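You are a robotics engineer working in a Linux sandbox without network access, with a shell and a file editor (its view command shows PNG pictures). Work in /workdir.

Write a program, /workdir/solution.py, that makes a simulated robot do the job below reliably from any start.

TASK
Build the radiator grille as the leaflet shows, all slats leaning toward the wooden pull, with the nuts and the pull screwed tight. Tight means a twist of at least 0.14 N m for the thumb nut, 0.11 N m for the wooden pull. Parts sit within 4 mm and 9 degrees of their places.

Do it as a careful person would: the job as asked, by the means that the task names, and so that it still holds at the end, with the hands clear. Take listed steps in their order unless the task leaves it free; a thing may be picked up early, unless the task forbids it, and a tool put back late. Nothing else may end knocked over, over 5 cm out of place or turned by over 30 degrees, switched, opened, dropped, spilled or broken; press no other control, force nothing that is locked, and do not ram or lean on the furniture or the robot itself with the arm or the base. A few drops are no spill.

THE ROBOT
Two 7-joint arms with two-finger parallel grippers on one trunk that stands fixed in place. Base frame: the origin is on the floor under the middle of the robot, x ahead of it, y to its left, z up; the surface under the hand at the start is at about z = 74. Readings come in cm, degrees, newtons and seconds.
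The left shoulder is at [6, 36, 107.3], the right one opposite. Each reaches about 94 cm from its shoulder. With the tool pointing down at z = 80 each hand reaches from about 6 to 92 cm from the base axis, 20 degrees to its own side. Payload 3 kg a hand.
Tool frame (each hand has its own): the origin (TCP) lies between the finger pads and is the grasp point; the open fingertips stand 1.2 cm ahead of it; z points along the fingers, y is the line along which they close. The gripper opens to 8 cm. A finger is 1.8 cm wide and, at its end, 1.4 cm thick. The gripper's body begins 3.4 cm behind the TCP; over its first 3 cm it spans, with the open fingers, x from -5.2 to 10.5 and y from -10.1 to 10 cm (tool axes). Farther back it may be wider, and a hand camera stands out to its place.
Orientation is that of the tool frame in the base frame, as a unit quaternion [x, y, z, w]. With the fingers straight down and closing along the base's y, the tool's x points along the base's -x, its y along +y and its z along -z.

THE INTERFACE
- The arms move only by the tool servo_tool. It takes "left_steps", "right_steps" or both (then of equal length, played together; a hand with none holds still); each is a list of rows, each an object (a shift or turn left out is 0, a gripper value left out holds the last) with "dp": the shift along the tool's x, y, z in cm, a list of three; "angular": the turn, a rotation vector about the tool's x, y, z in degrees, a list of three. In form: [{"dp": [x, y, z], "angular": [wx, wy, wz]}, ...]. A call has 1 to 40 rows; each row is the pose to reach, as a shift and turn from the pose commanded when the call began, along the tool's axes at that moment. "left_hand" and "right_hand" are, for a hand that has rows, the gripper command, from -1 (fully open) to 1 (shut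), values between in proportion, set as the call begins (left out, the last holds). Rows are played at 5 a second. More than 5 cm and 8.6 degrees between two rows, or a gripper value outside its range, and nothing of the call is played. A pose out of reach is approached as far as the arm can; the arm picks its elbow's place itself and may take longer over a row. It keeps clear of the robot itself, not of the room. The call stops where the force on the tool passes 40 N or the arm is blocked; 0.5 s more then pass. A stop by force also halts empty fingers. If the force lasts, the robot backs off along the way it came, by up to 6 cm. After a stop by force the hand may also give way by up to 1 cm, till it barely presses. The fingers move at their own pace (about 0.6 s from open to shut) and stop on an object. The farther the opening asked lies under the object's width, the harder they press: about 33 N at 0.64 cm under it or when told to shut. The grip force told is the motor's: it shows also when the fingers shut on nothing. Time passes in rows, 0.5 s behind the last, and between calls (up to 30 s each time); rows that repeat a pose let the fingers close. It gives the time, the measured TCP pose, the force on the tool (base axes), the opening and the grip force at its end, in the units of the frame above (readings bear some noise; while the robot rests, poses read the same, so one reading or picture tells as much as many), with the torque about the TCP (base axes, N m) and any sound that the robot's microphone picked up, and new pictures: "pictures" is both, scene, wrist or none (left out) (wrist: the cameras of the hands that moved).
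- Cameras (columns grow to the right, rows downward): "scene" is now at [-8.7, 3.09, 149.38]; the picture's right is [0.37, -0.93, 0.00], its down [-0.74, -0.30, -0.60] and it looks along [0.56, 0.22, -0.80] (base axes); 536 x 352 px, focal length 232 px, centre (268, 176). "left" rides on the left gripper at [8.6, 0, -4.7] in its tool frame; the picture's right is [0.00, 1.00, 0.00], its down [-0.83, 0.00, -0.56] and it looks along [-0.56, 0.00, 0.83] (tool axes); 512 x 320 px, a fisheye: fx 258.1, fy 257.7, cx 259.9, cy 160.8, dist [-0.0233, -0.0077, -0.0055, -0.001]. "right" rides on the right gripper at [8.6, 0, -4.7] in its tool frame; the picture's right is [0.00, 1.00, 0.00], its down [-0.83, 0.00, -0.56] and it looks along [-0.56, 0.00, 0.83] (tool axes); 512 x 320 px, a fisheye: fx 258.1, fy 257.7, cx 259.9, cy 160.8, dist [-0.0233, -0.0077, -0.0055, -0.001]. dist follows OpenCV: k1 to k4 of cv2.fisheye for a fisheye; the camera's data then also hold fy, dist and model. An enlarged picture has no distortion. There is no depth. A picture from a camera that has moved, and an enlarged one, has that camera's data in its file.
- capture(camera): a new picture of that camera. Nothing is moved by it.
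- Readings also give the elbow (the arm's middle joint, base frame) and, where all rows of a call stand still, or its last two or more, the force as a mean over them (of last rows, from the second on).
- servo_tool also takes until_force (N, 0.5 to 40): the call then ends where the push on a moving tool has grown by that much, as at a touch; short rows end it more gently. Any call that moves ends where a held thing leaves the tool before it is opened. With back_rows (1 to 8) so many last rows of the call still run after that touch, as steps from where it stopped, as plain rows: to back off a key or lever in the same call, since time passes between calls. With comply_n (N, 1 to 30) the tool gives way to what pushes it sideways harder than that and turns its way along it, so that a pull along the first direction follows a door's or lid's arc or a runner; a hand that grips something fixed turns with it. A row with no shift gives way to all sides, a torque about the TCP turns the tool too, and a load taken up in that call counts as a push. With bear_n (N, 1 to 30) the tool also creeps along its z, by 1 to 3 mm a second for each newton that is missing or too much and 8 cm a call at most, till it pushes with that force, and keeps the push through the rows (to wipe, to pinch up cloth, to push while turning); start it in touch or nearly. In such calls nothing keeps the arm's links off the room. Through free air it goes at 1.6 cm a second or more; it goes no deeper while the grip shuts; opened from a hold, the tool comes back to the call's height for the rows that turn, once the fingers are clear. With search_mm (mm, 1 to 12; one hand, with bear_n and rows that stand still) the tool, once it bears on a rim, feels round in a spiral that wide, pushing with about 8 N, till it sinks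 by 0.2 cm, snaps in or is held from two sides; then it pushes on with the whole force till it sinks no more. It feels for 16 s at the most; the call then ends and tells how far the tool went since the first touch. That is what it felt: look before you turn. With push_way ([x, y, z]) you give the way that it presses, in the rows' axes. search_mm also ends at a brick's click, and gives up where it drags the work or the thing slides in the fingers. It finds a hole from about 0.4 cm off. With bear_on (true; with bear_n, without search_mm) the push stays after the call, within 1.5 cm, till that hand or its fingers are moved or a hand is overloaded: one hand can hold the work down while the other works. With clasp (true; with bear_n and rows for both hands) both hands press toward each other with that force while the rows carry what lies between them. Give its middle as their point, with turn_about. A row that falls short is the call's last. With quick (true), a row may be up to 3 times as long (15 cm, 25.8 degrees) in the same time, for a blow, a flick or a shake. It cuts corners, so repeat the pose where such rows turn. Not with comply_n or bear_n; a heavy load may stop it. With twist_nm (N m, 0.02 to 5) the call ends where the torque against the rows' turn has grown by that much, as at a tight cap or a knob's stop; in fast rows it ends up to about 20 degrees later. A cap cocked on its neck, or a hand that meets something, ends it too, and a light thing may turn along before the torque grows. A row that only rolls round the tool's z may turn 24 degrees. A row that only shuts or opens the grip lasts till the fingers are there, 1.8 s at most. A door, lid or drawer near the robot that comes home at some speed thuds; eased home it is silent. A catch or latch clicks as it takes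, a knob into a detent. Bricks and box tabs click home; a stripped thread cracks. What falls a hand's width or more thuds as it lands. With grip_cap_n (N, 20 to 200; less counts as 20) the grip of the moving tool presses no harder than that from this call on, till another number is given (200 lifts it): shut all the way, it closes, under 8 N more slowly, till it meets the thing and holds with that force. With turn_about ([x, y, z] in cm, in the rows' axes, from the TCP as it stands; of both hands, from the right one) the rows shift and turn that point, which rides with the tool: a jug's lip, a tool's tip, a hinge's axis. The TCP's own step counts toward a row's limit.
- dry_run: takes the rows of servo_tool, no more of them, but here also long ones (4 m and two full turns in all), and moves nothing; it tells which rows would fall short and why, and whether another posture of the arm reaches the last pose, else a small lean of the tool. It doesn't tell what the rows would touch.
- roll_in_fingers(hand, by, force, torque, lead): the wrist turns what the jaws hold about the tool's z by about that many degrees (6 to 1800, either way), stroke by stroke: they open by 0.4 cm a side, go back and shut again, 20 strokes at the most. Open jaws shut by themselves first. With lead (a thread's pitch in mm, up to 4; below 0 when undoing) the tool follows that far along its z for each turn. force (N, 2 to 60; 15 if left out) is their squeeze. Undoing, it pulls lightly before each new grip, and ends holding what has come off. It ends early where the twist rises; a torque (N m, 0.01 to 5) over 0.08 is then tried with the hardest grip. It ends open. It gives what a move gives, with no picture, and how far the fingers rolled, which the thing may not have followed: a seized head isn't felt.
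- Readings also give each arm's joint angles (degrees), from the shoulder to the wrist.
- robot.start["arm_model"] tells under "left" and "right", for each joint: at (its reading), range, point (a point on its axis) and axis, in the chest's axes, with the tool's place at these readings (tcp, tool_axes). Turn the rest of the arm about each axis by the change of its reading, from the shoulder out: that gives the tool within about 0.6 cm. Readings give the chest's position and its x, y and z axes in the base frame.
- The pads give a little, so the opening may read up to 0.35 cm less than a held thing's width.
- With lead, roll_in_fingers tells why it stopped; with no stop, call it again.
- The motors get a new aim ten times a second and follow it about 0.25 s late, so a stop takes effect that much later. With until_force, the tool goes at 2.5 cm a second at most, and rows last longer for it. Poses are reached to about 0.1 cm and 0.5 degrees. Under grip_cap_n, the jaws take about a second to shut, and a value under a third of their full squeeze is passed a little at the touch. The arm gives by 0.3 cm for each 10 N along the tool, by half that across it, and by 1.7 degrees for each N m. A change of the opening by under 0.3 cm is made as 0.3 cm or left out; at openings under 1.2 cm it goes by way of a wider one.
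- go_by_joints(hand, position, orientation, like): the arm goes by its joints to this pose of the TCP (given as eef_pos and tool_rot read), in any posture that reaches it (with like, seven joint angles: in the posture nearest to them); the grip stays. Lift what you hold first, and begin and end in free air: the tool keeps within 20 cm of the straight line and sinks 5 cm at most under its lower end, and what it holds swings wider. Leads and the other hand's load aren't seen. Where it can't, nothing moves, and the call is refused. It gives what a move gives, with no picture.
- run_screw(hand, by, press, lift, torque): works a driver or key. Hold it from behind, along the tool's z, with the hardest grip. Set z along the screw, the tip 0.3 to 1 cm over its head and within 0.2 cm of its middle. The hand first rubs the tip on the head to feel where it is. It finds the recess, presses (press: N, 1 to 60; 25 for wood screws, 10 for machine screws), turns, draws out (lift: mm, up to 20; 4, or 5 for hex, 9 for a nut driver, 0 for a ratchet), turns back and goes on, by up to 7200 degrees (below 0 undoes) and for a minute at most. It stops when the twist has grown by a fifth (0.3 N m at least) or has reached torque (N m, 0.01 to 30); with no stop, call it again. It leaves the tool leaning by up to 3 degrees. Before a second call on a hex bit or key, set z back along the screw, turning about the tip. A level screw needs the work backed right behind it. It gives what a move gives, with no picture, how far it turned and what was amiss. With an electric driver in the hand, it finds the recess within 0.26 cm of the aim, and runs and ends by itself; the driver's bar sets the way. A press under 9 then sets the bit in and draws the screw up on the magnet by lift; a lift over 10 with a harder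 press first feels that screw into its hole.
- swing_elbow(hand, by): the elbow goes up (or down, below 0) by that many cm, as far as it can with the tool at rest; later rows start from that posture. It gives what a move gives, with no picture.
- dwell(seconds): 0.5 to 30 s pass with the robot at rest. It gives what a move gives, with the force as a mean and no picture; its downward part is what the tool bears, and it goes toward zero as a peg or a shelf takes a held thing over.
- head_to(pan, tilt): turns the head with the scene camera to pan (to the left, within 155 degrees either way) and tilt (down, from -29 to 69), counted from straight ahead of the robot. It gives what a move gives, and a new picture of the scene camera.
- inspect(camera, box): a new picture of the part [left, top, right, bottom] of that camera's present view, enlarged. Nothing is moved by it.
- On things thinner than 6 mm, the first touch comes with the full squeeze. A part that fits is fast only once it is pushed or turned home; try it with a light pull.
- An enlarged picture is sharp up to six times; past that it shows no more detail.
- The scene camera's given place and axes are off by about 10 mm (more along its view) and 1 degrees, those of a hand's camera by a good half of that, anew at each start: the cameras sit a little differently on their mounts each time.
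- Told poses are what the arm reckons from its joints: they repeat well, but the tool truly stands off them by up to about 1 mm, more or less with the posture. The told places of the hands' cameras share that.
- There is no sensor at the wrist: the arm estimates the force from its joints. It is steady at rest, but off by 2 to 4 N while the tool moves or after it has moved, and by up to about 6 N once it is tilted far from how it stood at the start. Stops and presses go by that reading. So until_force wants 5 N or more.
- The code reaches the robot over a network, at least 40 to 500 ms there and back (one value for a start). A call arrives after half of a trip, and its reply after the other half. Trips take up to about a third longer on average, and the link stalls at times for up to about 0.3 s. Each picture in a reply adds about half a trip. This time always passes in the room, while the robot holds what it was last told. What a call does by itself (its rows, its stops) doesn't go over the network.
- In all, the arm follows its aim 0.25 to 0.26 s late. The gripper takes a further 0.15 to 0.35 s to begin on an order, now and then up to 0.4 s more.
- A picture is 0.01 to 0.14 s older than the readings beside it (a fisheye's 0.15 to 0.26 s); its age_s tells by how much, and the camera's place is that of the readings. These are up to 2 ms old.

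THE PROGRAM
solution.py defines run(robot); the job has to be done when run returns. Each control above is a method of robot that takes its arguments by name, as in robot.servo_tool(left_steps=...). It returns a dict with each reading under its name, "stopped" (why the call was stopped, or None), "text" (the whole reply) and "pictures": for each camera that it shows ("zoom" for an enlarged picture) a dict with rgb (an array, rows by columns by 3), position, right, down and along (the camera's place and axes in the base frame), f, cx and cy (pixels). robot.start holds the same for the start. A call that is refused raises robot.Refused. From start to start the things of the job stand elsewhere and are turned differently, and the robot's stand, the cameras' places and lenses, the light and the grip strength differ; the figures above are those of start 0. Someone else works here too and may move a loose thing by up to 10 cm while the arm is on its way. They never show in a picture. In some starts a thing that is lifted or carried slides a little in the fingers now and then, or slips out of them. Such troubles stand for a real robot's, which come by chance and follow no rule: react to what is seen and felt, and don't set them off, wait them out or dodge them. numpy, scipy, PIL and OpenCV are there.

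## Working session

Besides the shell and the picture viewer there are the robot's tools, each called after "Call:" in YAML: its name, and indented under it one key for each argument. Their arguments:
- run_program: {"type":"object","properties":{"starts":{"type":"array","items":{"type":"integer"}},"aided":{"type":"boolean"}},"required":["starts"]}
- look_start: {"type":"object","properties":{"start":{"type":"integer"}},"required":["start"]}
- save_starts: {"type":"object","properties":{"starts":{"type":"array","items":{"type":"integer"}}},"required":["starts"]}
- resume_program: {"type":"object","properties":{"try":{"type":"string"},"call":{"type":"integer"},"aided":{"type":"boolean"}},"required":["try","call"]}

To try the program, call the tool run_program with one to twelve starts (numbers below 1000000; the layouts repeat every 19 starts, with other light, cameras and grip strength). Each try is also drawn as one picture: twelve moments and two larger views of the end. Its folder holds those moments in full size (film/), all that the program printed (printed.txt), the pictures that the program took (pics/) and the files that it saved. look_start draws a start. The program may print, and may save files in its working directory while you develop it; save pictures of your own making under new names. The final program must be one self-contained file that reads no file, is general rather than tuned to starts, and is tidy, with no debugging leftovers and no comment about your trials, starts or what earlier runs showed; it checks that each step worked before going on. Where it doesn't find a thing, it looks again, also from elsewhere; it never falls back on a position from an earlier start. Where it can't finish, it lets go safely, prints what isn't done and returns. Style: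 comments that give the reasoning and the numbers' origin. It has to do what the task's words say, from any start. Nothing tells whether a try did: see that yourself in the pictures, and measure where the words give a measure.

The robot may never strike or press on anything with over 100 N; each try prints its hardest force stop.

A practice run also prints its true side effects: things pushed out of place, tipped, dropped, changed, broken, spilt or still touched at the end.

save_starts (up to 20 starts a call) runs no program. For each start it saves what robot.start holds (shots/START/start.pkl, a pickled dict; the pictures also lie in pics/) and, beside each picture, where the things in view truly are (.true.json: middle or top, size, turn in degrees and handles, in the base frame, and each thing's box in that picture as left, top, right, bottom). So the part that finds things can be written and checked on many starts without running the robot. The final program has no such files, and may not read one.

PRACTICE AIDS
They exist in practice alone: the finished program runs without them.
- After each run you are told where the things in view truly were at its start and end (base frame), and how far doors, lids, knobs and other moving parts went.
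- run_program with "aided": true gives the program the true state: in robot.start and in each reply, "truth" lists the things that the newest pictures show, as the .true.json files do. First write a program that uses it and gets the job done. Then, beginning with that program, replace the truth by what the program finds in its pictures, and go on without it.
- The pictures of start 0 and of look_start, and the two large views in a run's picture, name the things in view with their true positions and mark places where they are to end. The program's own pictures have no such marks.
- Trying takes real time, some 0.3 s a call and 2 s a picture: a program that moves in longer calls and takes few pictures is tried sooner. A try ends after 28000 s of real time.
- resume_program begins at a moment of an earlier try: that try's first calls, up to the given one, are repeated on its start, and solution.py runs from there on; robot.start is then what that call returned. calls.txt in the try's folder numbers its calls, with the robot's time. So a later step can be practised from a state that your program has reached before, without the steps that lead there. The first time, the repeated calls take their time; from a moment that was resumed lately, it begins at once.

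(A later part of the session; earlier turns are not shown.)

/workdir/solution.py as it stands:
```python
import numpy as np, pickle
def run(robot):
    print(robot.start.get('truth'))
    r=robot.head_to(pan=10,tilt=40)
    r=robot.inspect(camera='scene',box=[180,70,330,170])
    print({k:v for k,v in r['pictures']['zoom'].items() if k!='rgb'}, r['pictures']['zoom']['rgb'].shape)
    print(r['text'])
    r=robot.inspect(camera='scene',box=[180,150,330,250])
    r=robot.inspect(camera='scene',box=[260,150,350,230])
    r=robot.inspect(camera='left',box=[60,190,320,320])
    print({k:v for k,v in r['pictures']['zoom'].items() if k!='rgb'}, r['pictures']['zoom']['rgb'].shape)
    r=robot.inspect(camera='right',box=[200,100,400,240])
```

Call:
run_program:
  starts: [3]
  aided: true

```text
start 3: the program ran to its end; ended at 3 s after 6 calls; force stops 0; side effects: none; picture: runs/003_start3/film.png
truly, at the start (base frame, cm): grille frame middle [55.3, 12.2, 77.1], turned -91.0 degrees; slotted rail middle [34.4, 10.4, 75.5], turned -91.0 degrees; cover strip middle [50.5, -12.1, 75.6], turned -2.0 degrees; slotted rail middle [42.2, 15.4, 75.5], turned -90.0 degrees; cover strip middle [50.3, -17.5, 75.6], turned -2.0 degrees; louvre slat middle [34.6, 42.7, 75.8], turned 8.0 degrees; louvre slat middle [37.5, 43.2, 75.8], turned 8.0 degrees; louvre slat middle [40.5, 43.6, 75.8], turned 8.0 degrees; louvre slat middle [43.5, 44.0, 75.8], turned 8.0 degrees; louvre slat middle [46.4, 44.4, 75.8], turned 8.0 degrees; louvre slat middle [49.4, 44.9, 75.8], turned 8.0 degrees; louvre slat middle [52.4, 45.3, 75.8], turned 8.0 degrees; louvre slat middle [55.4, 45.7, 75.8], turned 8.0 degrees; louvre slat middle [58.3, 46.2, 75.8], turned 8.0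 degrees; louvre slat middle [61.3, 46.6, 75.8], turned 8.0 degrees; louvre slat middle [64.3, 47.0, 75.8], turned 8.0 degrees
truly, at the end (base frame, cm): grille frame middle [55.3, 12.2, 77.1], turned -91.0 degrees; slotted rail middle [34.4, 10.4, 75.5], turned -91.0 degrees; cover strip middle [50.5, -12.1, 75.6], turned -2.0 degrees; slotted rail middle [42.2, 15.4, 75.5], turned -90.0 degrees; cover strip middle [50.3, -17.5, 75.6], turned -2.0 degrees; louvre slat middle [34.6, 42.7, 75.8], turned 8.0 degrees; louvre slat middle [37.5, 43.2, 75.8], turned 8.0 degrees; louvre slat middle [40.5, 43.6, 75.8], turned 8.0 degrees; louvre slat middle [43.5, 44.0, 75.8], turned 8.0 degrees; louvre slat middle [46.4, 44.4, 75.8], turned 8.0 degrees; louvre slat middle [49.4, 44.9, 75.8], turned 8.0 degrees; louvre slat middle [52.4, 45.3, 75.8], turned 8.0 degrees; louvre slat middle [55.4, 45.7, 75.8], turned 8.0 degrees; louvre slat middle [58.3, 46.2, 75.8], turned 8.0 degrees; louvre slat middle [61.3, 46.6, 75.8], turned 8.0 degrees; louvre slat middle [64.3, 47.0, 75.8], turned 8.0 degrees
4, 75.5], 'size': [35.0, 2.2, 3.0], 'yaw': -91.0, 'tilt': 0, 'foot_top_z': [74.0, 77.0]}, {'name': 'cover strip', 'centre': [50.5, -12.1, 75.6], 'size': [35.0, 2.2, 0.8], 'yaw': -2.0, 'tilt': 0, 'foot_top_z': [75.2, 76.0]}, {'name': 'slotted rail', 'centre': [42.2, 15.4, 75.5], 'size': [35.0, 2.2, 3.0], 'yaw': -90.0, 'tilt': 0, 'foot_top_z': [74.0, 77.0]}, {'name': 'cover strip', 'centre': [50.3, -17.5, 75.6], 'size': [35.0, 2.2, 0.8], 'yaw': -2.0, 'tilt': 0, 'foot_top_z': [75.2, 76.0]}, {'name': 'louvre slat', 'centre': [34.6, 42.7, 75.8], 'size': [0.6, 17.0, 2.4], 'yaw': 8.0, 'tilt': 0, 'foot_top_z': [74.6, 77.0]}, {'name': 'louvre slat', 'centre': [37.5, 43.2, 75.8], 'size':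 [0.6, 17.0, 2.4], 'yaw': 8.0, 'tilt': 0, 'foot_top_z': [74.6, 77.0]}, {'name': 'louvre slat', 'centre': [40.5, 43.6, 75.8], 'size': [0.6, 17.0, 2.4], 'yaw': 8.0, 'tilt': 0, 'foot_top_z': [74.6, 77.0]}, {'name': 'louvre slat', 'centre': [43.5, 44.0, 75.8], 'size': [0.6, 17.0, 2.4], 'yaw': 8.0, 'tilt': 0, 'foot_top_z': [74.6, 77.0]}, {'name': 'louvre slat', 'centre': [46.4, 44.4, 75.8], 'size': [0.6, 17.0, 2.4], 'yaw': 8.0, 'tilt': 0, 'foot_top_z': [74.6, 77.0]}, {'name': 'louvre slat', 'centre': [49.4, 44.9, 75.8], 'size': [0.6, 17.0, 2.4], 'yaw': 8.0, 'tilt': 0, 'foot_top_z': [74.6, 77.0]}, {'name': 'louvre slat', 'centre': [52.4, 45.3, 75.8], 'size': [0.6, 17.0, 2.4], 'yaw': 8.0, 'tilt': 0, 'foot_top_z': [74.6, 77.0]}, {'name': 'louvre slat', 'centre': [55.4, 45.7, 75.8], 'size': [0.6, 17.0, 2.4], 'yaw': 8.0, 'tilt': 0, 'foot_top_z': [74.6, 77.0]}, {'name': 'louvre slat', 'centre': [58.3, 46.2, 75.8], 'size': [0.6, 17.0, 2.4], 'yaw': 8.0, 'tilt': 0, 'foot_top_z': [74.6, 77.0]}, {'name': 'louvre slat', 'centre': [61.3, 46.6, 75.8], 'size': [0.6, 17.0, 2.4], 'yaw': 8.0, 'tilt': 0, 'foot_top_z': [74.6, 77.0]}, {'name': 'louvre slat', 'centre': [64.3, 47.0, 75.8], 'size': [0.6, 17.0, 2.4], 'yaw': 8.0, 'tilt': 0, 'foot_top_z': [74.6, 77.0]}]
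{'position': array([ -6.89,   1.66, 151.43]), 'right': array([ 0.1716, -0.9852,  0.    ]), 'down': array([-0.6352, -0.1106, -0.7644]), 'along': array([ 0.753 ,  0.1311, -0.6448]), 'f': 873.4, 'cx': 313.8, 'cy': 373.1, 'age_s': 0.042} (352, 536, 3)
3.52 times; it has an f, cx and cy of its own
{'position': array([ 48.69,  28.64, 103.22]), 'right': array([5.e-04, 1.e+00, 2.e-04]), 'down': array([ 8.276e-01, -5.000e-04,  5.612e-01]), 'along': array([ 5.612e-01, -1.000e-04, -8.276e-01]), 'f': 321.6, 'cx': 422.2, 'cy': 68.7, 'age_s': 0.17} (512, 512, 3)
```

```bash
cd /workdir; ls -R runs/003_start3; cat runs/003_start3/calls.txt; tail -c 900 runs/003_start3/printed.txt; cat runs/003_start3/pics/*zoom*.json
```

```text
runs/003_start3:
calls.txt
film
film.png
pics
printed.txt
solution.py

runs/003_start3/film:
00_0s.png
01_0s.png
02_0s.png
03_1s.png
04_1s.png
05_1s.png
06_1s.png
07_1s.png
08_1s.png
09_3s.png
10_3s.png
11_3s.png

runs/003_start3/pics:
000_left.json
000_left.png
000_right.json
000_right.png
000_scene.json
000_scene.png
001_scene.json
001_scene.png
002_zoom.json
002_zoom.png
003_zoom.json
003_zoom.png
004_zoom.json
004_zoom.png
005_zoom.json
005_zoom.png
006_zoom.json
006_zoom.png
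1 1.2 s head_to
2 1.5 s inspect
3 1.7 s inspect
4 1.9 s inspect
5 2.2 s inspect
6 2.4 s inspect
], 'size': [0.6, 17.0, 2.4], 'yaw': 8.0, 'tilt': 0, 'foot_top_z': [74.6, 77.0]}, {'name': 'louvre slat', 'centre': [61.3, 46.6, 75.8], 'size': [0.6, 17.0, 2.4], 'yaw': 8.0, 'tilt': 0, 'foot_top_z': [74.6, 77.0]}, {'name': 'louvre slat', 'centre': [64.3, 47.0, 75.8], 'size': [0.6, 17.0, 2.4], 'yaw': 8.0, 'tilt': 0, 'foot_top_z': [74.6, 77.0]}]
{'position': array([ -6.89,   1.66, 151.43]), 'right': array([ 0.1716, -0.9852,  0.    ]), 'down': array([-0.6352, -0.1106, -0.7644]), 'along': array([ 0.753 ,  0.1311, -0.6448]), 'f': 873.4, 'cx': 313.8, 'cy': 373.1, 'age_s': 0.042} (352, 536, 3)
3.52 times; it has an f, cx and cy of its own
{'position': array([ 48.69,  28.64, 103.22]), 'right': array([5.e-04, 1.e+00, 2.e-04]), 'down': array([ 8.276e-01, -5.000e-04,  5.612e-01]), 'along': array([ 5.612e-01, -1.000e-04, -8.276e-01]), 'f': 321.6, 'cx': 422.2, 'cy': 68.7, 'age_s': 0.17} (512, 512, 3)
{"position": [-6.89, 1.66, 151.43], "right": [0.1716, -0.9852, 0.0], "down": [-0.6352, -0.1106, -0.7644], "along": [0.753, 0.1311, -0.6448], "f": 873.4, "cx": 313.8, "cy": 373.1, "age_s": 0.042}{"position": [-6.89, 1.66, 151.43], "right": [0.1716, -0.9852, 0.0], "down": [-0.6352, -0.1106, -0.7644], "along": [0.753, 0.1311, -0.6448], "f": 873.4, "cx": 313.8, "cy": 91.5, "age_s": 0.048}{"position": [-6.89, 1.66, 151.43], "right": [0.1716, -0.9852, 0.0], "down": [-0.6352, -0.1106, -0.7644], "along": [0.753, 0.1311, -0.6448], "f": 1091.7, "cx": 105.2, "cy": 114.4, "age_s": 0.045}{"position": [48.69, 28.64, 103.22], "right": [0.0005, 1.0, 0.0002], "down": [0.8276, -0.0005, 0.5612], "along": [0.5612, -0.0001, -0.8276], "f": 321.6, "cx": 422.2, "cy": 68.7, "age_s": 0.17}{"position": [49.73, -17.46, 104.28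], "right": [0.0, 1.0, 0.0001], "down": [0.8271, -0.0001, 0.5621], "along": [0.5621, 0.0001, -0.8271], "f": 581.2, "cx": 142.5, "cy": 230.0, "age_s": 0.182}
```

View /workdir/runs/003_start3/film.png

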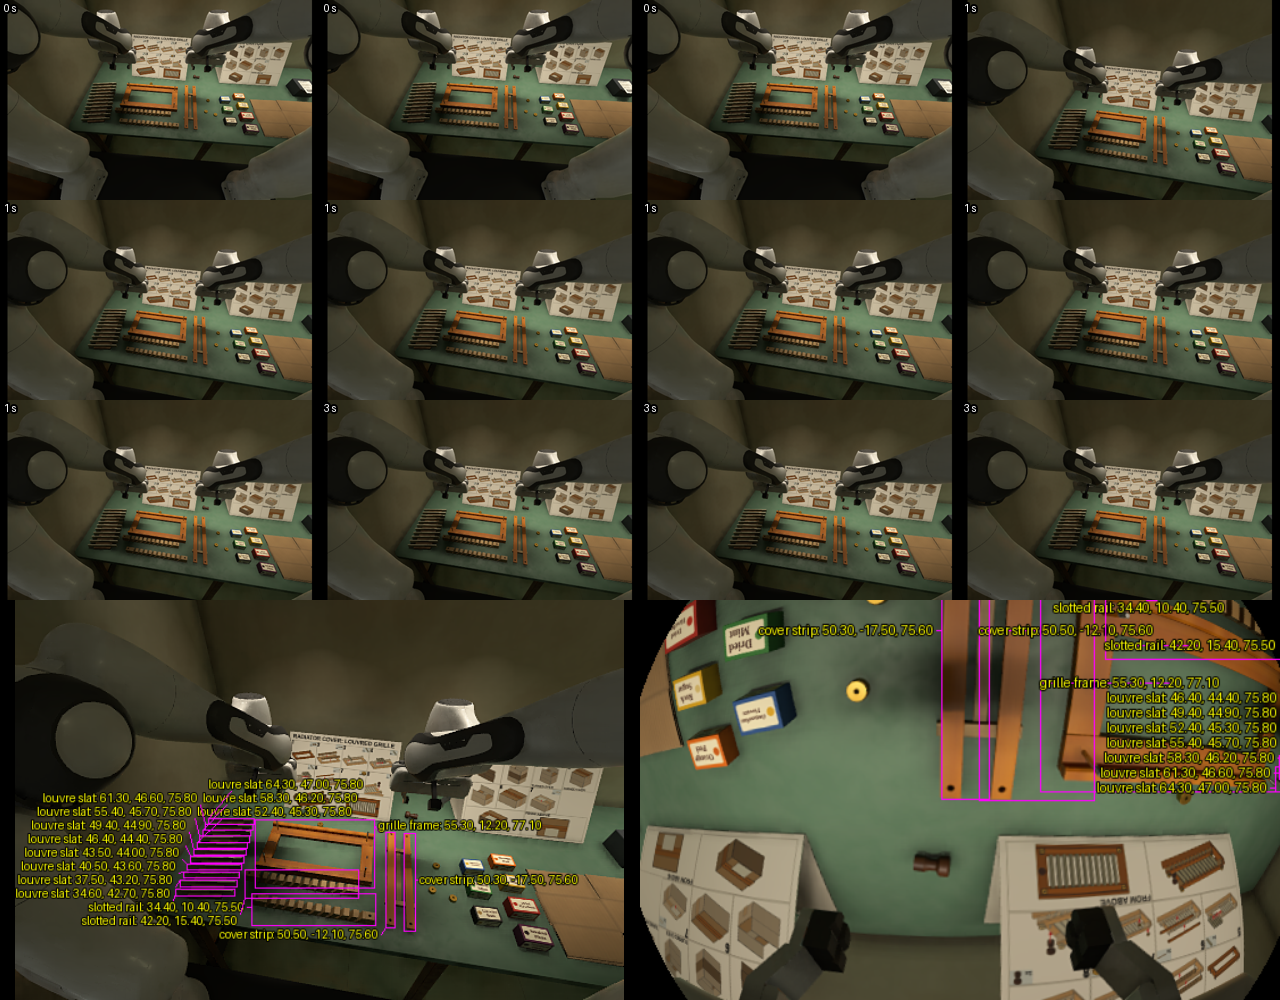

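View /workdir/runs/003_start3/pics/002_zoom.png

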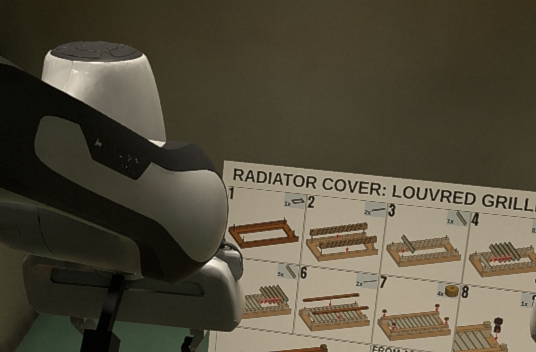

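View /workdir/runs/003_start3/pics/003_zoom.png

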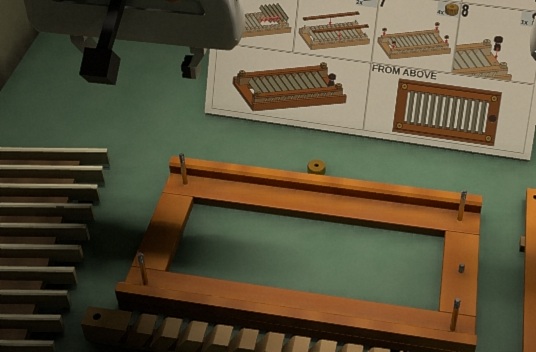

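View /workdir/runs/003_start3/pics/005_zoom.png

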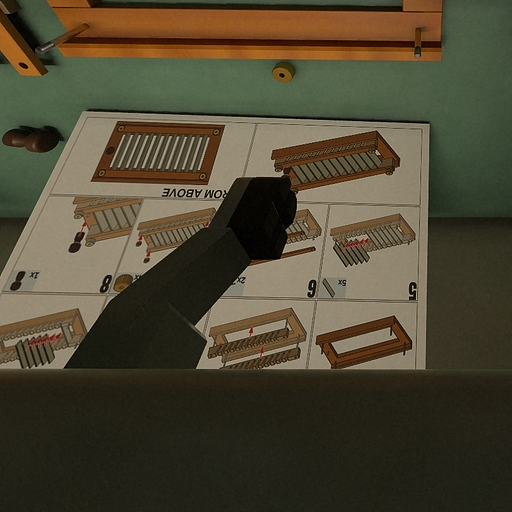

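```bash
cd /workdir; cat > dev/base.py <<'E'
import numpy as np, cv2, pickle, os
from scipy.spatial.transform import Rotation as Rot
DOWN = np.diag([-1., 1., -1.])
def rz(a): return Rot.from_euler('z', a, degrees=True).as_matrix()
def ry(a): return Rot.from_euler('y', a, degrees=True).as_matrix()
def rx(a): return Rot.from_euler('x', a, degrees=True).as_matrix()
class Arm:
    def __init__(s, robot, side):
        s.robot=robot; s.side=side; s.r=robot.start
        s.p=np.array(s.r[side+'_eef_pos'],float); s.R=Rot.from_quat(s.r[side+'_tool_rot']).as_matrix()
    def meas(s):
        return np.array(s.r[s.side+'_eef_pos'],float), Rot.from_quat(s.r[s.side+'_tool_rot']).as_matrix()
    def rows(s,p,R,step=4.0,astep=8.0,n=None):
        dp=s.R.T@(p-s.p); rv=Rot.from_matrix(s.R.T@R).as_rotvec(degrees=True)
        n=n or int(max(1,np.ceil(np.linalg.norm(dp)/step),np.ceil(np.linalg.norm(rv)/astep)))
        return [dict(dp=list(map(float,dp*k/n)),angular=list(map(float,rv*k/n))) for k in range(1,n+1)]
    def go(s,p=None,R=None,step=4.0,astep=8.0,hand=None,n=None,**kw):
        p=s.p if p is None else np.array(p,float); R=s.R if R is None else R
        a={s.side+'_steps':s.rows(p,R,step,astep,n)}
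        if hand is not None: a[s.side+'_hand']=hand
        s.r=s.robot.servo_tool(**a,**kw)
        s.p,s.R=p,R
        if s.r['stopped']:
            print('stopped',s.r['stopped']); s.p,s.R=s.meas()
        return s.r
E
cat dev/base.py > solution.py; cat >> solution.py <<'E'
def run(robot):
    L=Arm(robot,'left'); Rr=Arm(robot,'right')
    Rr.go([45,-35,105],DOWN)
    # leaflet
    L.go([62,14,103],ry(-10)@DOWN)
    print(L.r['text'])
    robot.capture(camera='left')
    robot.inspect(camera='left',box=[130,60,390,300])
    L.go([45,50,105],DOWN)
    robot.head_to(pan=10,tilt=36)
    robot.inspect(camera='scene',box=[225,140,315,200])
    robot.inspect(camera='scene',box=[225,165,315,225])
E
```

```text
(no output)
```

Call:
run_program:
  starts: [3]

```text
start 3: the program ran to its end; ended at 9 s after 8 calls; force stops 0; side effects: none; picture: runs/004_start3/film.png
truly, at the start (base frame, cm): grille frame middle [55.3, 12.2, 77.1], turned -91.0 degrees; slotted rail middle [34.4, 10.4, 75.5], turned -91.0 degrees; cover strip middle [50.5, -12.1, 75.6], turned -2.0 degrees; slotted rail middle [42.2, 15.4, 75.5], turned -90.0 degrees; cover strip middle [50.3, -17.5, 75.6], turned -2.0 degrees; louvre slat middle [34.6, 42.7, 75.8], turned 8.0 degrees; louvre slat middle [37.5, 43.2, 75.8], turned 8.0 degrees; louvre slat middle [40.5, 43.6, 75.8], turned 8.0 degrees; louvre slat middle [43.5, 44.0, 75.8], turned 8.0 degrees; louvre slat middle [46.4, 44.4, 75.8], turned 8.0 degrees; louvre slat middle [49.4, 44.9, 75.8], turned 8.0 degrees; louvre slat middle [52.4, 45.3, 75.8], turned 8.0 degrees; louvre slat middle [55.4, 45.7, 75.8], turned 8.0 degrees; louvre slat middle [58.3, 46.2, 75.8], turned 8.0 degrees; louvre slat middle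 [61.3, 46.6, 75.8], turned 8.0 degrees; louvre slat middle [64.3, 47.0, 75.8], turned 8.0 degrees
truly, at the end (base frame, cm): grille frame middle [55.3, 12.2, 77.1], turned -91.0 degrees; slotted rail middle [34.4, 10.4, 75.5], turned -91.0 degrees; cover strip middle [50.5, -12.1, 75.6], turned -2.0 degrees; slotted rail middle [42.2, 15.4, 75.5], turned -90.0 degrees; cover strip middle [50.3, -17.5, 75.6], turned -2.0 degrees; louvre slat middle [34.6, 42.7, 75.8], turned 8.0 degrees; louvre slat middle [37.5, 43.2, 75.8], turned 8.0 degrees; louvre slat middle [40.5, 43.6, 75.8], turned 8.0 degrees; louvre slat middle [43.5, 44.0, 75.8], turned 8.0 degrees; louvre slat middle [46.4, 44.4, 75.8], turned 8.0 degrees; louvre slat middle [49.4, 44.9, 75.8], turned 8.0 degrees; louvre slat middle [52.4, 45.3, 75.8], turned 8.0 degrees; louvre slat middle [55.4, 45.7, 75.8], turned 8.0 degrees; louvre slat middle [58.3, 46.2, 75.8], turned 8.0 degrees; louvre slat middle [61.3, 46.6, 75.8], turned 8.0 degrees; louvre slat middle [64.3, 47.0, 75.8], turned 8.0 degrees
clock: 4.3
left_eef_pos: [62.0, 14.08, 103.01]
left_tool_rot: [-0.001, 0.996, -0.002, 0.088]
left_contact_force: [0.2, -2.3, 2.3]
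left_moment: [0.13, -0.06, -0.17]
left_grip_width: 7.99
left_gripper_force: 0.1
left_joint angles: [13.6, 7.1, 8.7, 118.6, -6.7, 45.1, 26.6]
left_elbow: [17.39, 32.0, 137.6]
right_eef_pos: [45.0, -35.0, 104.95]
right_tool_rot: [0.0, 1.0, 0.0, 0.0]
right_contact_force: [0.2, 1.0, 1.4]
right_moment: [-0.24, 0.07, 0.12]
right_grip_width: 7.99
right_gripper_force: 0.0
right_joint angles: [5.7, -26.5, -4.0, 148.8, -2.2, 57.6, 3.2]
right_elbow: [-0.62, -37.19, 139.31]
left joints allow a turn about the tool's z of: [240.0, -90.0]
chest position: [0.0, -0.02, 107.3]
chest axes: [[1.0, 0.0, 0.0], [0.0, 1.0, 0.0], [0.0, 0.0, 1.0]]
head pan, tilt: [5.5, 50.6]
```

```bash
cd /workdir; ls runs/004_start3/pics; cat > dev/tile.py <<'E'
import sys, cv2, numpy as np
# tile.py out cols scale files...
out=sys.argv[1]; cols=int(sys.argv[2]); sc=float(sys.argv[3]); fs=sys.argv[4:]
ims=[]
for f in fs:
    rot=f.endswith('@'); f=f.rstrip('@')
    im=cv2.imread(f)
    if rot: im=im[::-1,::-1].copy()
    im=cv2.resize(im,None,fx=sc,fy=sc,interpolation=cv2.INTER_CUBIC if sc>1 else cv2.INTER_AREA)
    cv2.putText(im,f.split('/')[-1][:-4],(3,14),0,0.45,(0,255,255),1)
    ims.append(im)
H=max(i.shape[0] for i in ims); W=max(i.shape[1] for i in ims)
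rows=(len(ims)+cols-1)//cols
M=np.zeros((rows*H,cols*W,3),np.uint8)
for k,i in enumerate(ims):
    M[k//cols*H:k//cols*H+i.shape[0],k%cols*W:k%cols*W+i.shape[1]]=i
cv2.imwrite(out,M)
E
P=runs/004_start3/pics; python3 dev/tile.py out/a.png 2 1.5 $P/003_left.png@ $P/004_zoom.png@ $P/007_zoom.png $P/008_zoom.png
```

```text
000_left.json
000_left.png
000_right.json
000_right.png
000_scene.json
000_scene.png
003_left.json
003_left.png
004_zoom.json
004_zoom.png
007_scene.json
007_scene.png
008_zoom.json
008_zoom.png
009_zoom.json
009_zoom.png[ WARN:0@0.034] global loadsave.cpp:275 findDecoder imread_('runs/004_start3/pics/007_zoom.png'): can't open/read file: check file path/integrity
Traceback (most recent call last):
  File "/workdir/dev/tile.py", line 9, in <module>
    im=cv2.resize(im,None,fx=sc,fy=sc,interpolation=cv2.INTER_CUBIC if sc>1 else cv2.INTER_AREA)
cv2.error: OpenCV(4.12.0) /io/opencv/modules/imgproc/src/resize.cpp:4208: error: (-215:Assertion failed) !ssize.empty() in function 'resize'
```

View /workdir/out/a.png

```text
The path /workdir/out/a.png does not exist. Please provide a valid path.
```

```bash
cd /workdir; cat runs/004_start3/calls.txt; P=runs/004_start3/pics; python3 dev/tile.py out/a.png 2 1.5 $P/003_left.png@ $P/004_zoom.png@ $P/008_zoom.png $P/009_zoom.png
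```

```text
1 1.8 s servo_tool
2 4.3 s servo_tool
3 4.4 s capture
4 4.8 s inspect
5 7.6 s servo_tool
6 8.9 s head_to
7 9.1 s inspect
8 9.3 s inspect
```

View /workdir/out/a.png

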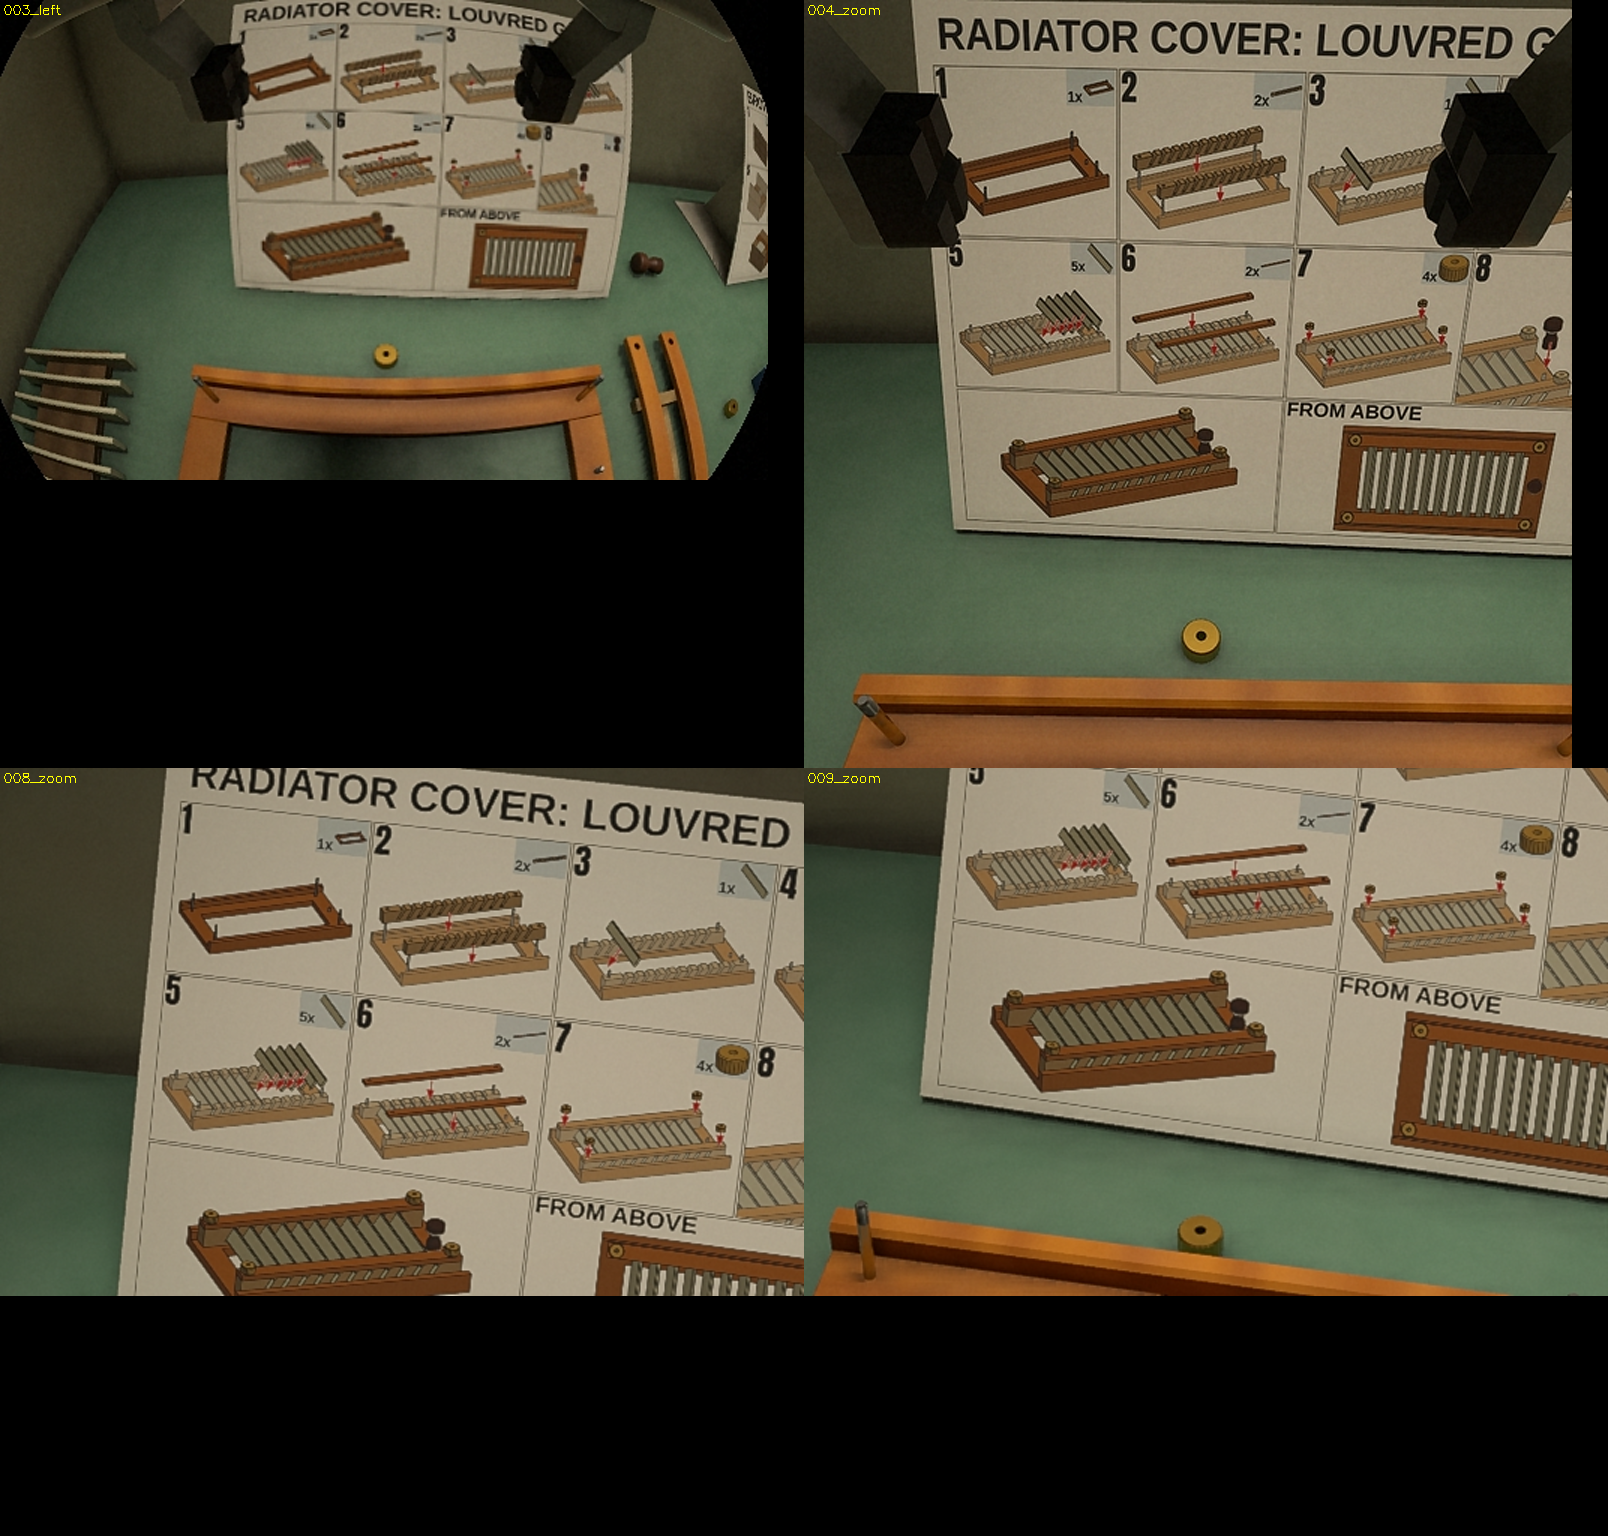

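```bash
cd /workdir; cat >> dev/base.py <<'E'
CAM_T=np.array([8.6,0,-4.7])
def project(pic,P):
    d=np.atleast_2d(np.asarray(P,float))-pic['position']
    x,y,z=d@pic['right'],d@pic['down'],d@pic['along']
    if 'dist' in pic:
        r=np.hypot(x,y)+1e-9; t=np.arctan2(r,z); k=pic['dist']
        td=t*(1+k[0]*t**2+k[1]*t**4+k[2]*t**6+k[3]*t**8)
        return np.c_[pic['cx']+pic['f']*td*x/r, pic['cy']+pic['fy']*td*y/r]
    return np.c_[pic['cx']+pic['f']*x/z, pic['cy']+pic['f']*y/z]
def camnow(arm):
    p0=arm.robot.start['pictures'][arm.side]
    ps=np.array(arm.robot.start[arm.side+'_eef_pos']); Rs=Rot.from_quat(arm.robot.start[arm.side+'_tool_rot']).as_matrix()
    p,R=arm.meas(); D=R@Rs.T
    c={k:v for k,v in p0.items() if k!='rgb'}
    c['position']=p+D@(p0['position']-ps)
    for k in ('right','down','along'): c[k]=D@p0[k]
    return c
def zoom(arm,P,size):
    c=camnow(arm); u=project(c,P)[0]; h=size/2/np.linalg.norm(np.array(P)-c['position'])*c['f']
    box=[int(max(0,u[0]-h)),int(max(0,u[1]-h)),int(min(512,u[0]+h)),int(min(320,u[1]+h))]
    return arm.robot.inspect(camera=arm.side,box=box)['pictures']['zoom']
def aim(arm,P,R,dist,off=0):
    # camera axis (turned by off degrees toward picture top) through P
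    a=np.radians(34.1-off); al=R@np.array([-np.sin(a),0,np.cos(a)])
    arm.go(np.array(P)-al*dist-R@CAM_T,R)
E
cat dev/base.py > solution.py; cat >> solution.py <<'E'
def run(robot):
    L=Arm(robot,'left'); Rr=Arm(robot,'right')
    # right hand: pull, nuts, strips
    P=[70,-12,75]
    L.go([45,45,100],DOWN)
    aim(Rr,[50.4,-14.8,75],DOWN,26,10); robot.capture(camera='right'); 
    aim(Rr,[64,-14.8,75],DOWN,20,10); zoom(Rr,[64,-14.8,75],14)
    aim(Rr,[55,-4,76],rz(45)@DOWN,20,10); zoom(Rr,[55,-3.5,76],6)
    aim(Rr,[63,-4.5,78],rz(0)@DOWN,17,10); zoom(Rr,[63,-4.5,77.5],9)
    Rr.go([45,-35,105],DOWN)
    aim(L,[34.4,24,76],DOWN,17,10); zoom(L,[34.4,24,76],10)
    aim(L,[34.4,-3,76],DOWN,17,10); zoom(L,[34.4,-3,76],10)
    aim(L,[36,43,76],DOWN,20,10); zoom(L,[36,43,76],20)
    aim(L,[37,38,76],rz(70)@DOWN,17,10); zoom(L,[37,38,76],12)
E
```

```text
(no output)
```

Call:
run_program:
  starts: [3]

```text
start 3: the program ran to its end; ended at 23 s after 18 calls; force stops 0; side effects: none; picture: runs/005_start3/film.png
truly, at the start (base frame, cm): grille frame middle [55.3, 12.2, 77.1], turned -91.0 degrees; slotted rail middle [34.4, 10.4, 75.5], turned -91.0 degrees; cover strip middle [50.5, -12.1, 75.6], turned -2.0 degrees; slotted rail middle [42.2, 15.4, 75.5], turned -90.0 degrees; cover strip middle [50.3, -17.5, 75.6], turned -2.0 degrees; louvre slat middle [34.6, 42.7, 75.8], turned 8.0 degrees; louvre slat middle [37.5, 43.2, 75.8], turned 8.0 degrees; louvre slat middle [40.5, 43.6, 75.8], turned 8.0 degrees; louvre slat middle [43.5, 44.0, 75.8], turned 8.0 degrees; louvre slat middle [46.4, 44.4, 75.8], turned 8.0 degrees; louvre slat middle [49.4, 44.9, 75.8], turned 8.0 degrees; louvre slat middle [52.4, 45.3, 75.8],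 turned 8.0 degrees; louvre slat middle [55.4, 45.7, 75.8], turned 8.0 degrees; louvre slat middle [58.3, 46.2, 75.8], turned 8.0 degrees; louvre slat middle [61.3, 46.6, 75.8], turned 8.0 degrees; louvre slat middle [64.3, 47.0, 75.8], turned 8.0 degrees
truly, at the end (base frame, cm): grille frame middle [55.3, 12.2, 77.1], turned -91.0 degrees; slotted rail middle [34.4, 10.4, 75.5], turned -91.0 degrees; cover strip middle [50.5, -12.1, 75.6], turned -2.0 degrees; slotted rail middle [42.2, 15.4, 75.5], turned -90.0 degrees; cover strip middle [50.3, -17.5, 75.6], turned -2.0 degrees; louvre slat middle [34.6, 42.7, 75.8], turned 8.0 degrees; louvre slat middle [37.5, 43.2, 75.8], turned 8.0 degrees; louvre slat middle [40.5, 43.6, 75.8], turned 8.0 degrees; louvre slat middle [43.5, 44.0, 75.8], turned 8.0 degrees; louvre slat middle [46.4, 44.4, 75.8], turned 8.0 degrees; louvre slat middle [49.4, 44.9, 75.8], turned 8.0 degrees; louvre slat middle [52.4, 45.3, 75.8], turned 8.0 degrees; louvre slat middle [55.4, 45.7, 75.8], turned 8.0 degrees; louvre slat middle [58.3, 46.2, 75.8], turned 8.0 degrees; louvre slat middle [61.3, 46.6, 75.8], turned 8.0 degrees; louvre slat middle [64.3, 47.0, 75.8], turned 8.0 degrees
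```

```bash
cd /workdir; P=runs/005_start3/pics; ls $P/*.png; python3 dev/tile.py out/a.png 3 1 $(ls $P/*zoom.png | sed 's/$/@/') $(ls $P/*right.png | tail -1)@
```

```text
runs/005_start3/pics/000_left.png
runs/005_start3/pics/000_right.png
runs/005_start3/pics/000_scene.png
runs/005_start3/pics/003_right.png
runs/005_start3/pics/005_zoom.png
runs/005_start3/pics/008_zoom.png
runs/005_start3/pics/010_zoom.png
runs/005_start3/pics/014_zoom.png
runs/005_start3/pics/016_zoom.png
runs/005_start3/pics/019_zoom.png
runs/005_start3/pics/021_zoom.png
```

View /workdir/out/a.png

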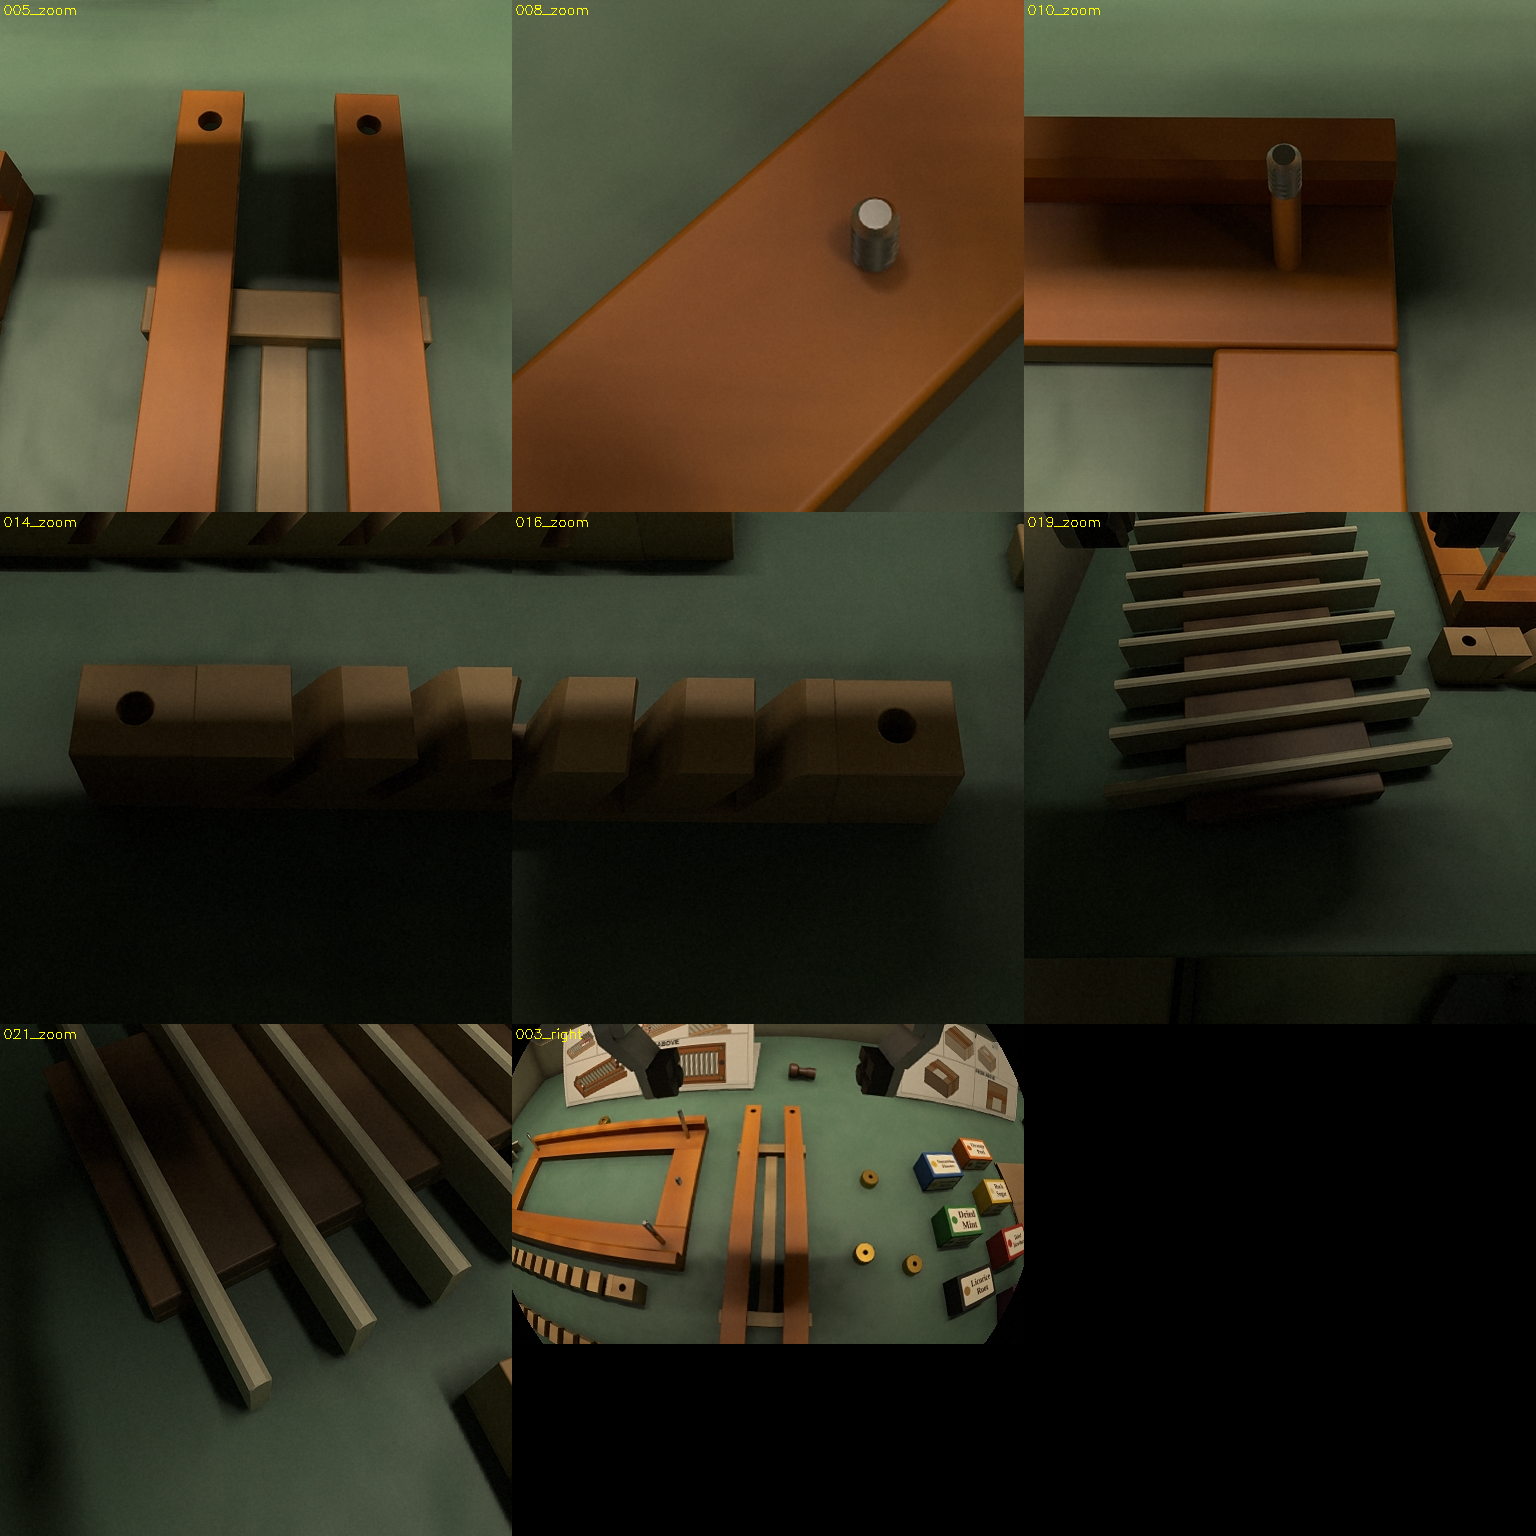

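```bash
cd /workdir; ls dev runs; cat > dev/ortho.py <<'E'
import sys, json, cv2, numpy as np
sys.path.insert(0,'/workdir/dev')
from base import project
def load(f):
    p={k:(np.array(v) if isinstance(v,list) else v) for k,v in json.load(open(f[:-4]+'.json')).items()}
    p['rgb']=cv2.imread(f)[...,::-1].copy(); return p
def plane(p,O,U,V,ur,vr,s,gain=1,grid=1):
    us=np.arange(ur[0],ur[1],1/s); vs=np.arange(vr[1],vr[0],-1/s)
    P=np.array(O,float)+us[None,:,None]*np.array(U,float)+vs[:,None,None]*np.array(V,float)
    uv=project(p,P.reshape(-1,3)).reshape(len(vs),len(us),2).astype(np.float32)
    im=cv2.remap(p['rgb'],uv[...,0],uv[...,1],cv2.INTER_CUBIC)
    im=(255*np.clip(im/255.*gain,0,1)**0.7).astype(np.uint8).copy()
    if grid:
        for u in np.arange(np.ceil(ur[0]),ur[1],grid):
            x=int(round((u-ur[0])*s)); cv2.line(im,(x,0),(x,8),(255,255,0),1); cv2.putText(im,'%g'%u,(x+1,20),0,0.4,(255,255,0),1)
            for v in np.arange(np.ceil(vr[0]),vr[1],grid):
                y=int(round((vr[1]-v)*s)); cv2.circle(im,(x,y),1,(0,255,255),-1)
        for v in np.arange(np.ceil(vr[0]),vr[1],grid):
            y=int(round((vr[1]-v)*s)); cv2.putText(im,'%g'%v,(1,y),0,0.4,(255,255,0),1)
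    return im
E
cat dev/base.py > solution.py; cat >> solution.py <<'E'
def run(robot):
    L=Arm(robot,'left'); Rr=Arm(robot,'right')
    L.go([45,45,100],DOWN)
    # pull from above and from its ends
    P=[75,-17.5,75]
    aim(Rr,P,DOWN,22,0); zoom(Rr,P,12)
    P=[55,-25,75]
    aim(Rr,P,DOWN,17,10); zoom(Rr,P,8)
    Rr.go([45,-35,105],DOWN)
    # rail from the side, lit from far side
    for P in ([42.2,29,76],[42.2,2,76]):
        aim(L,P,ry(-25)@DOWN,20,0); zoom(L,P,11)
    for P in ([42.2,29,77],[42.2,2,77]):
        aim(L,P,DOWN,17,30); zoom(L,P,11)
E
```

```text
dev:
base.py
mont.py
tile.py

runs:
002_start1
003_start3
004_start3
005_start3
```

Call:
run_program:
  starts: [3]

```text
start 3: the program ran to its end; ended at 17 s after 14 calls; force stops 0; side effects: none; picture: runs/006_start3/film.png
truly, at the start (base frame, cm): grille frame middle [55.3, 12.2, 77.1], turned -91.0 degrees; slotted rail middle [34.4, 10.4, 75.5], turned -91.0 degrees; cover strip middle [50.5, -12.1, 75.6], turned -2.0 degrees; slotted rail middle [42.2, 15.4, 75.5], turned -90.0 degrees; cover strip middle [50.3, -17.5, 75.6], turned -2.0 degrees; louvre slat middle [34.6, 42.7, 75.8], turned 8.0 degrees; louvre slat middle [37.5, 43.2, 75.8], turned 8.0 degrees; louvre slat middle [40.5, 43.6, 75.8], turned 8.0 degrees; louvre slat middle [43.5, 44.0, 75.8], turned 8.0 degrees; louvre slat middle [46.4, 44.4, 75.8], turned 8.0 degrees; louvre slat middle [49.4, 44.9, 75.8], turned 8.0 degrees; louvre slat middle [52.4, 45.3, 75.8], turned 8.0 degrees; louvre slat middle [55.4, 45.7, 75.8], turned 8.0 degrees; louvre slat middle [58.3, 46.2, 75.8], turned 8.0 degrees; louvre slat middle [61.3, 46.6, 75.8], turned 8.0 degrees; louvre slat middle [64.3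, 47.0, 75.8], turned 8.0 degrees
truly, at the end (base frame, cm): grille frame middle [55.3, 12.2, 77.1], turned -91.0 degrees; slotted rail middle [34.4, 10.4, 75.5], turned -91.0 degrees; cover strip middle [50.5, -12.1, 75.6], turned -2.0 degrees; slotted rail middle [42.2, 15.4, 75.5], turned -90.0 degrees; cover strip middle [50.3, -17.5, 75.6], turned -2.0 degrees; louvre slat middle [34.6, 42.7, 75.8], turned 8.0 degrees; louvre slat middle [37.5, 43.2, 75.8], turned 8.0 degrees; louvre slat middle [40.5, 43.6, 75.8], turned 8.0 degrees; louvre slat middle [43.5, 44.0, 75.8], turned 8.0 degrees; louvre slat middle [46.4, 44.4, 75.8], turned 8.0 degrees; louvre slat middle [49.4, 44.9, 75.8], turned 8.0 degrees; louvre slat middle [52.4, 45.3, 75.8], turned 8.0 degrees; louvre slat middle [55.4, 45.7, 75.8], turned 8.0 degrees; louvre slat middle [58.3, 46.2, 75.8], turned 8.0 degrees; louvre slat middle [61.3, 46.6, 75.8], turned 8.0 degrees; louvre slat middle [64.3, 47.0, 75.8], turned 8.0 degrees
```

```bash
cd /workdir; ls runs/006_start3/pics/*zoom.png; cat > dev/m1.py <<'E'
import sys,glob; sys.path.insert(0,'dev')
from ortho import *
fs=sorted(glob.glob('runs/006_start3/pics/*zoom.png')); P=[load(f) for f in fs]
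ims=[plane(P[0],[75,-17.5,75],[0,-1,0],[1,0,0],(-5,5),(-3,3),70),
plane(P[1],[55,-25,75],[0,-1,0],[1,0,0],(-5,5),(-3,3),70),
plane(P[2],[41.1,15.4,74],[0,-1,0],[0,0,1],(-18.5,-8.5),(-1,5),70,3),
plane(P[3],[41.1,15.4,74],[0,-1,0],[0,0,1],(8.5,18.5),(-1,5),70,3),
plane(P[4],[42.2,15.4,77],[0,-1,0],[1,0,0],(-18.5,-8.5),(-3,3),70,1.5),
plane(P[5],[42.2,15.4,77],[0,-1,0],[1,0,0],(8.5,18.5),(-3,3),70,1.5)]
ims=[i[:420,:700] for i in ims]
cv2.imwrite('out/a.png',np.vstack([np.hstack(ims[i:i+2]) for i in (0,2,4)])[...,::-1])
E
python3 dev/m1.py
```

```text
runs/006_start3/pics/003_zoom.png
runs/006_start3/pics/006_zoom.png
runs/006_start3/pics/010_zoom.png
runs/006_start3/pics/012_zoom.png
runs/006_start3/pics/014_zoom.png
runs/006_start3/pics/017_zoom.png
```

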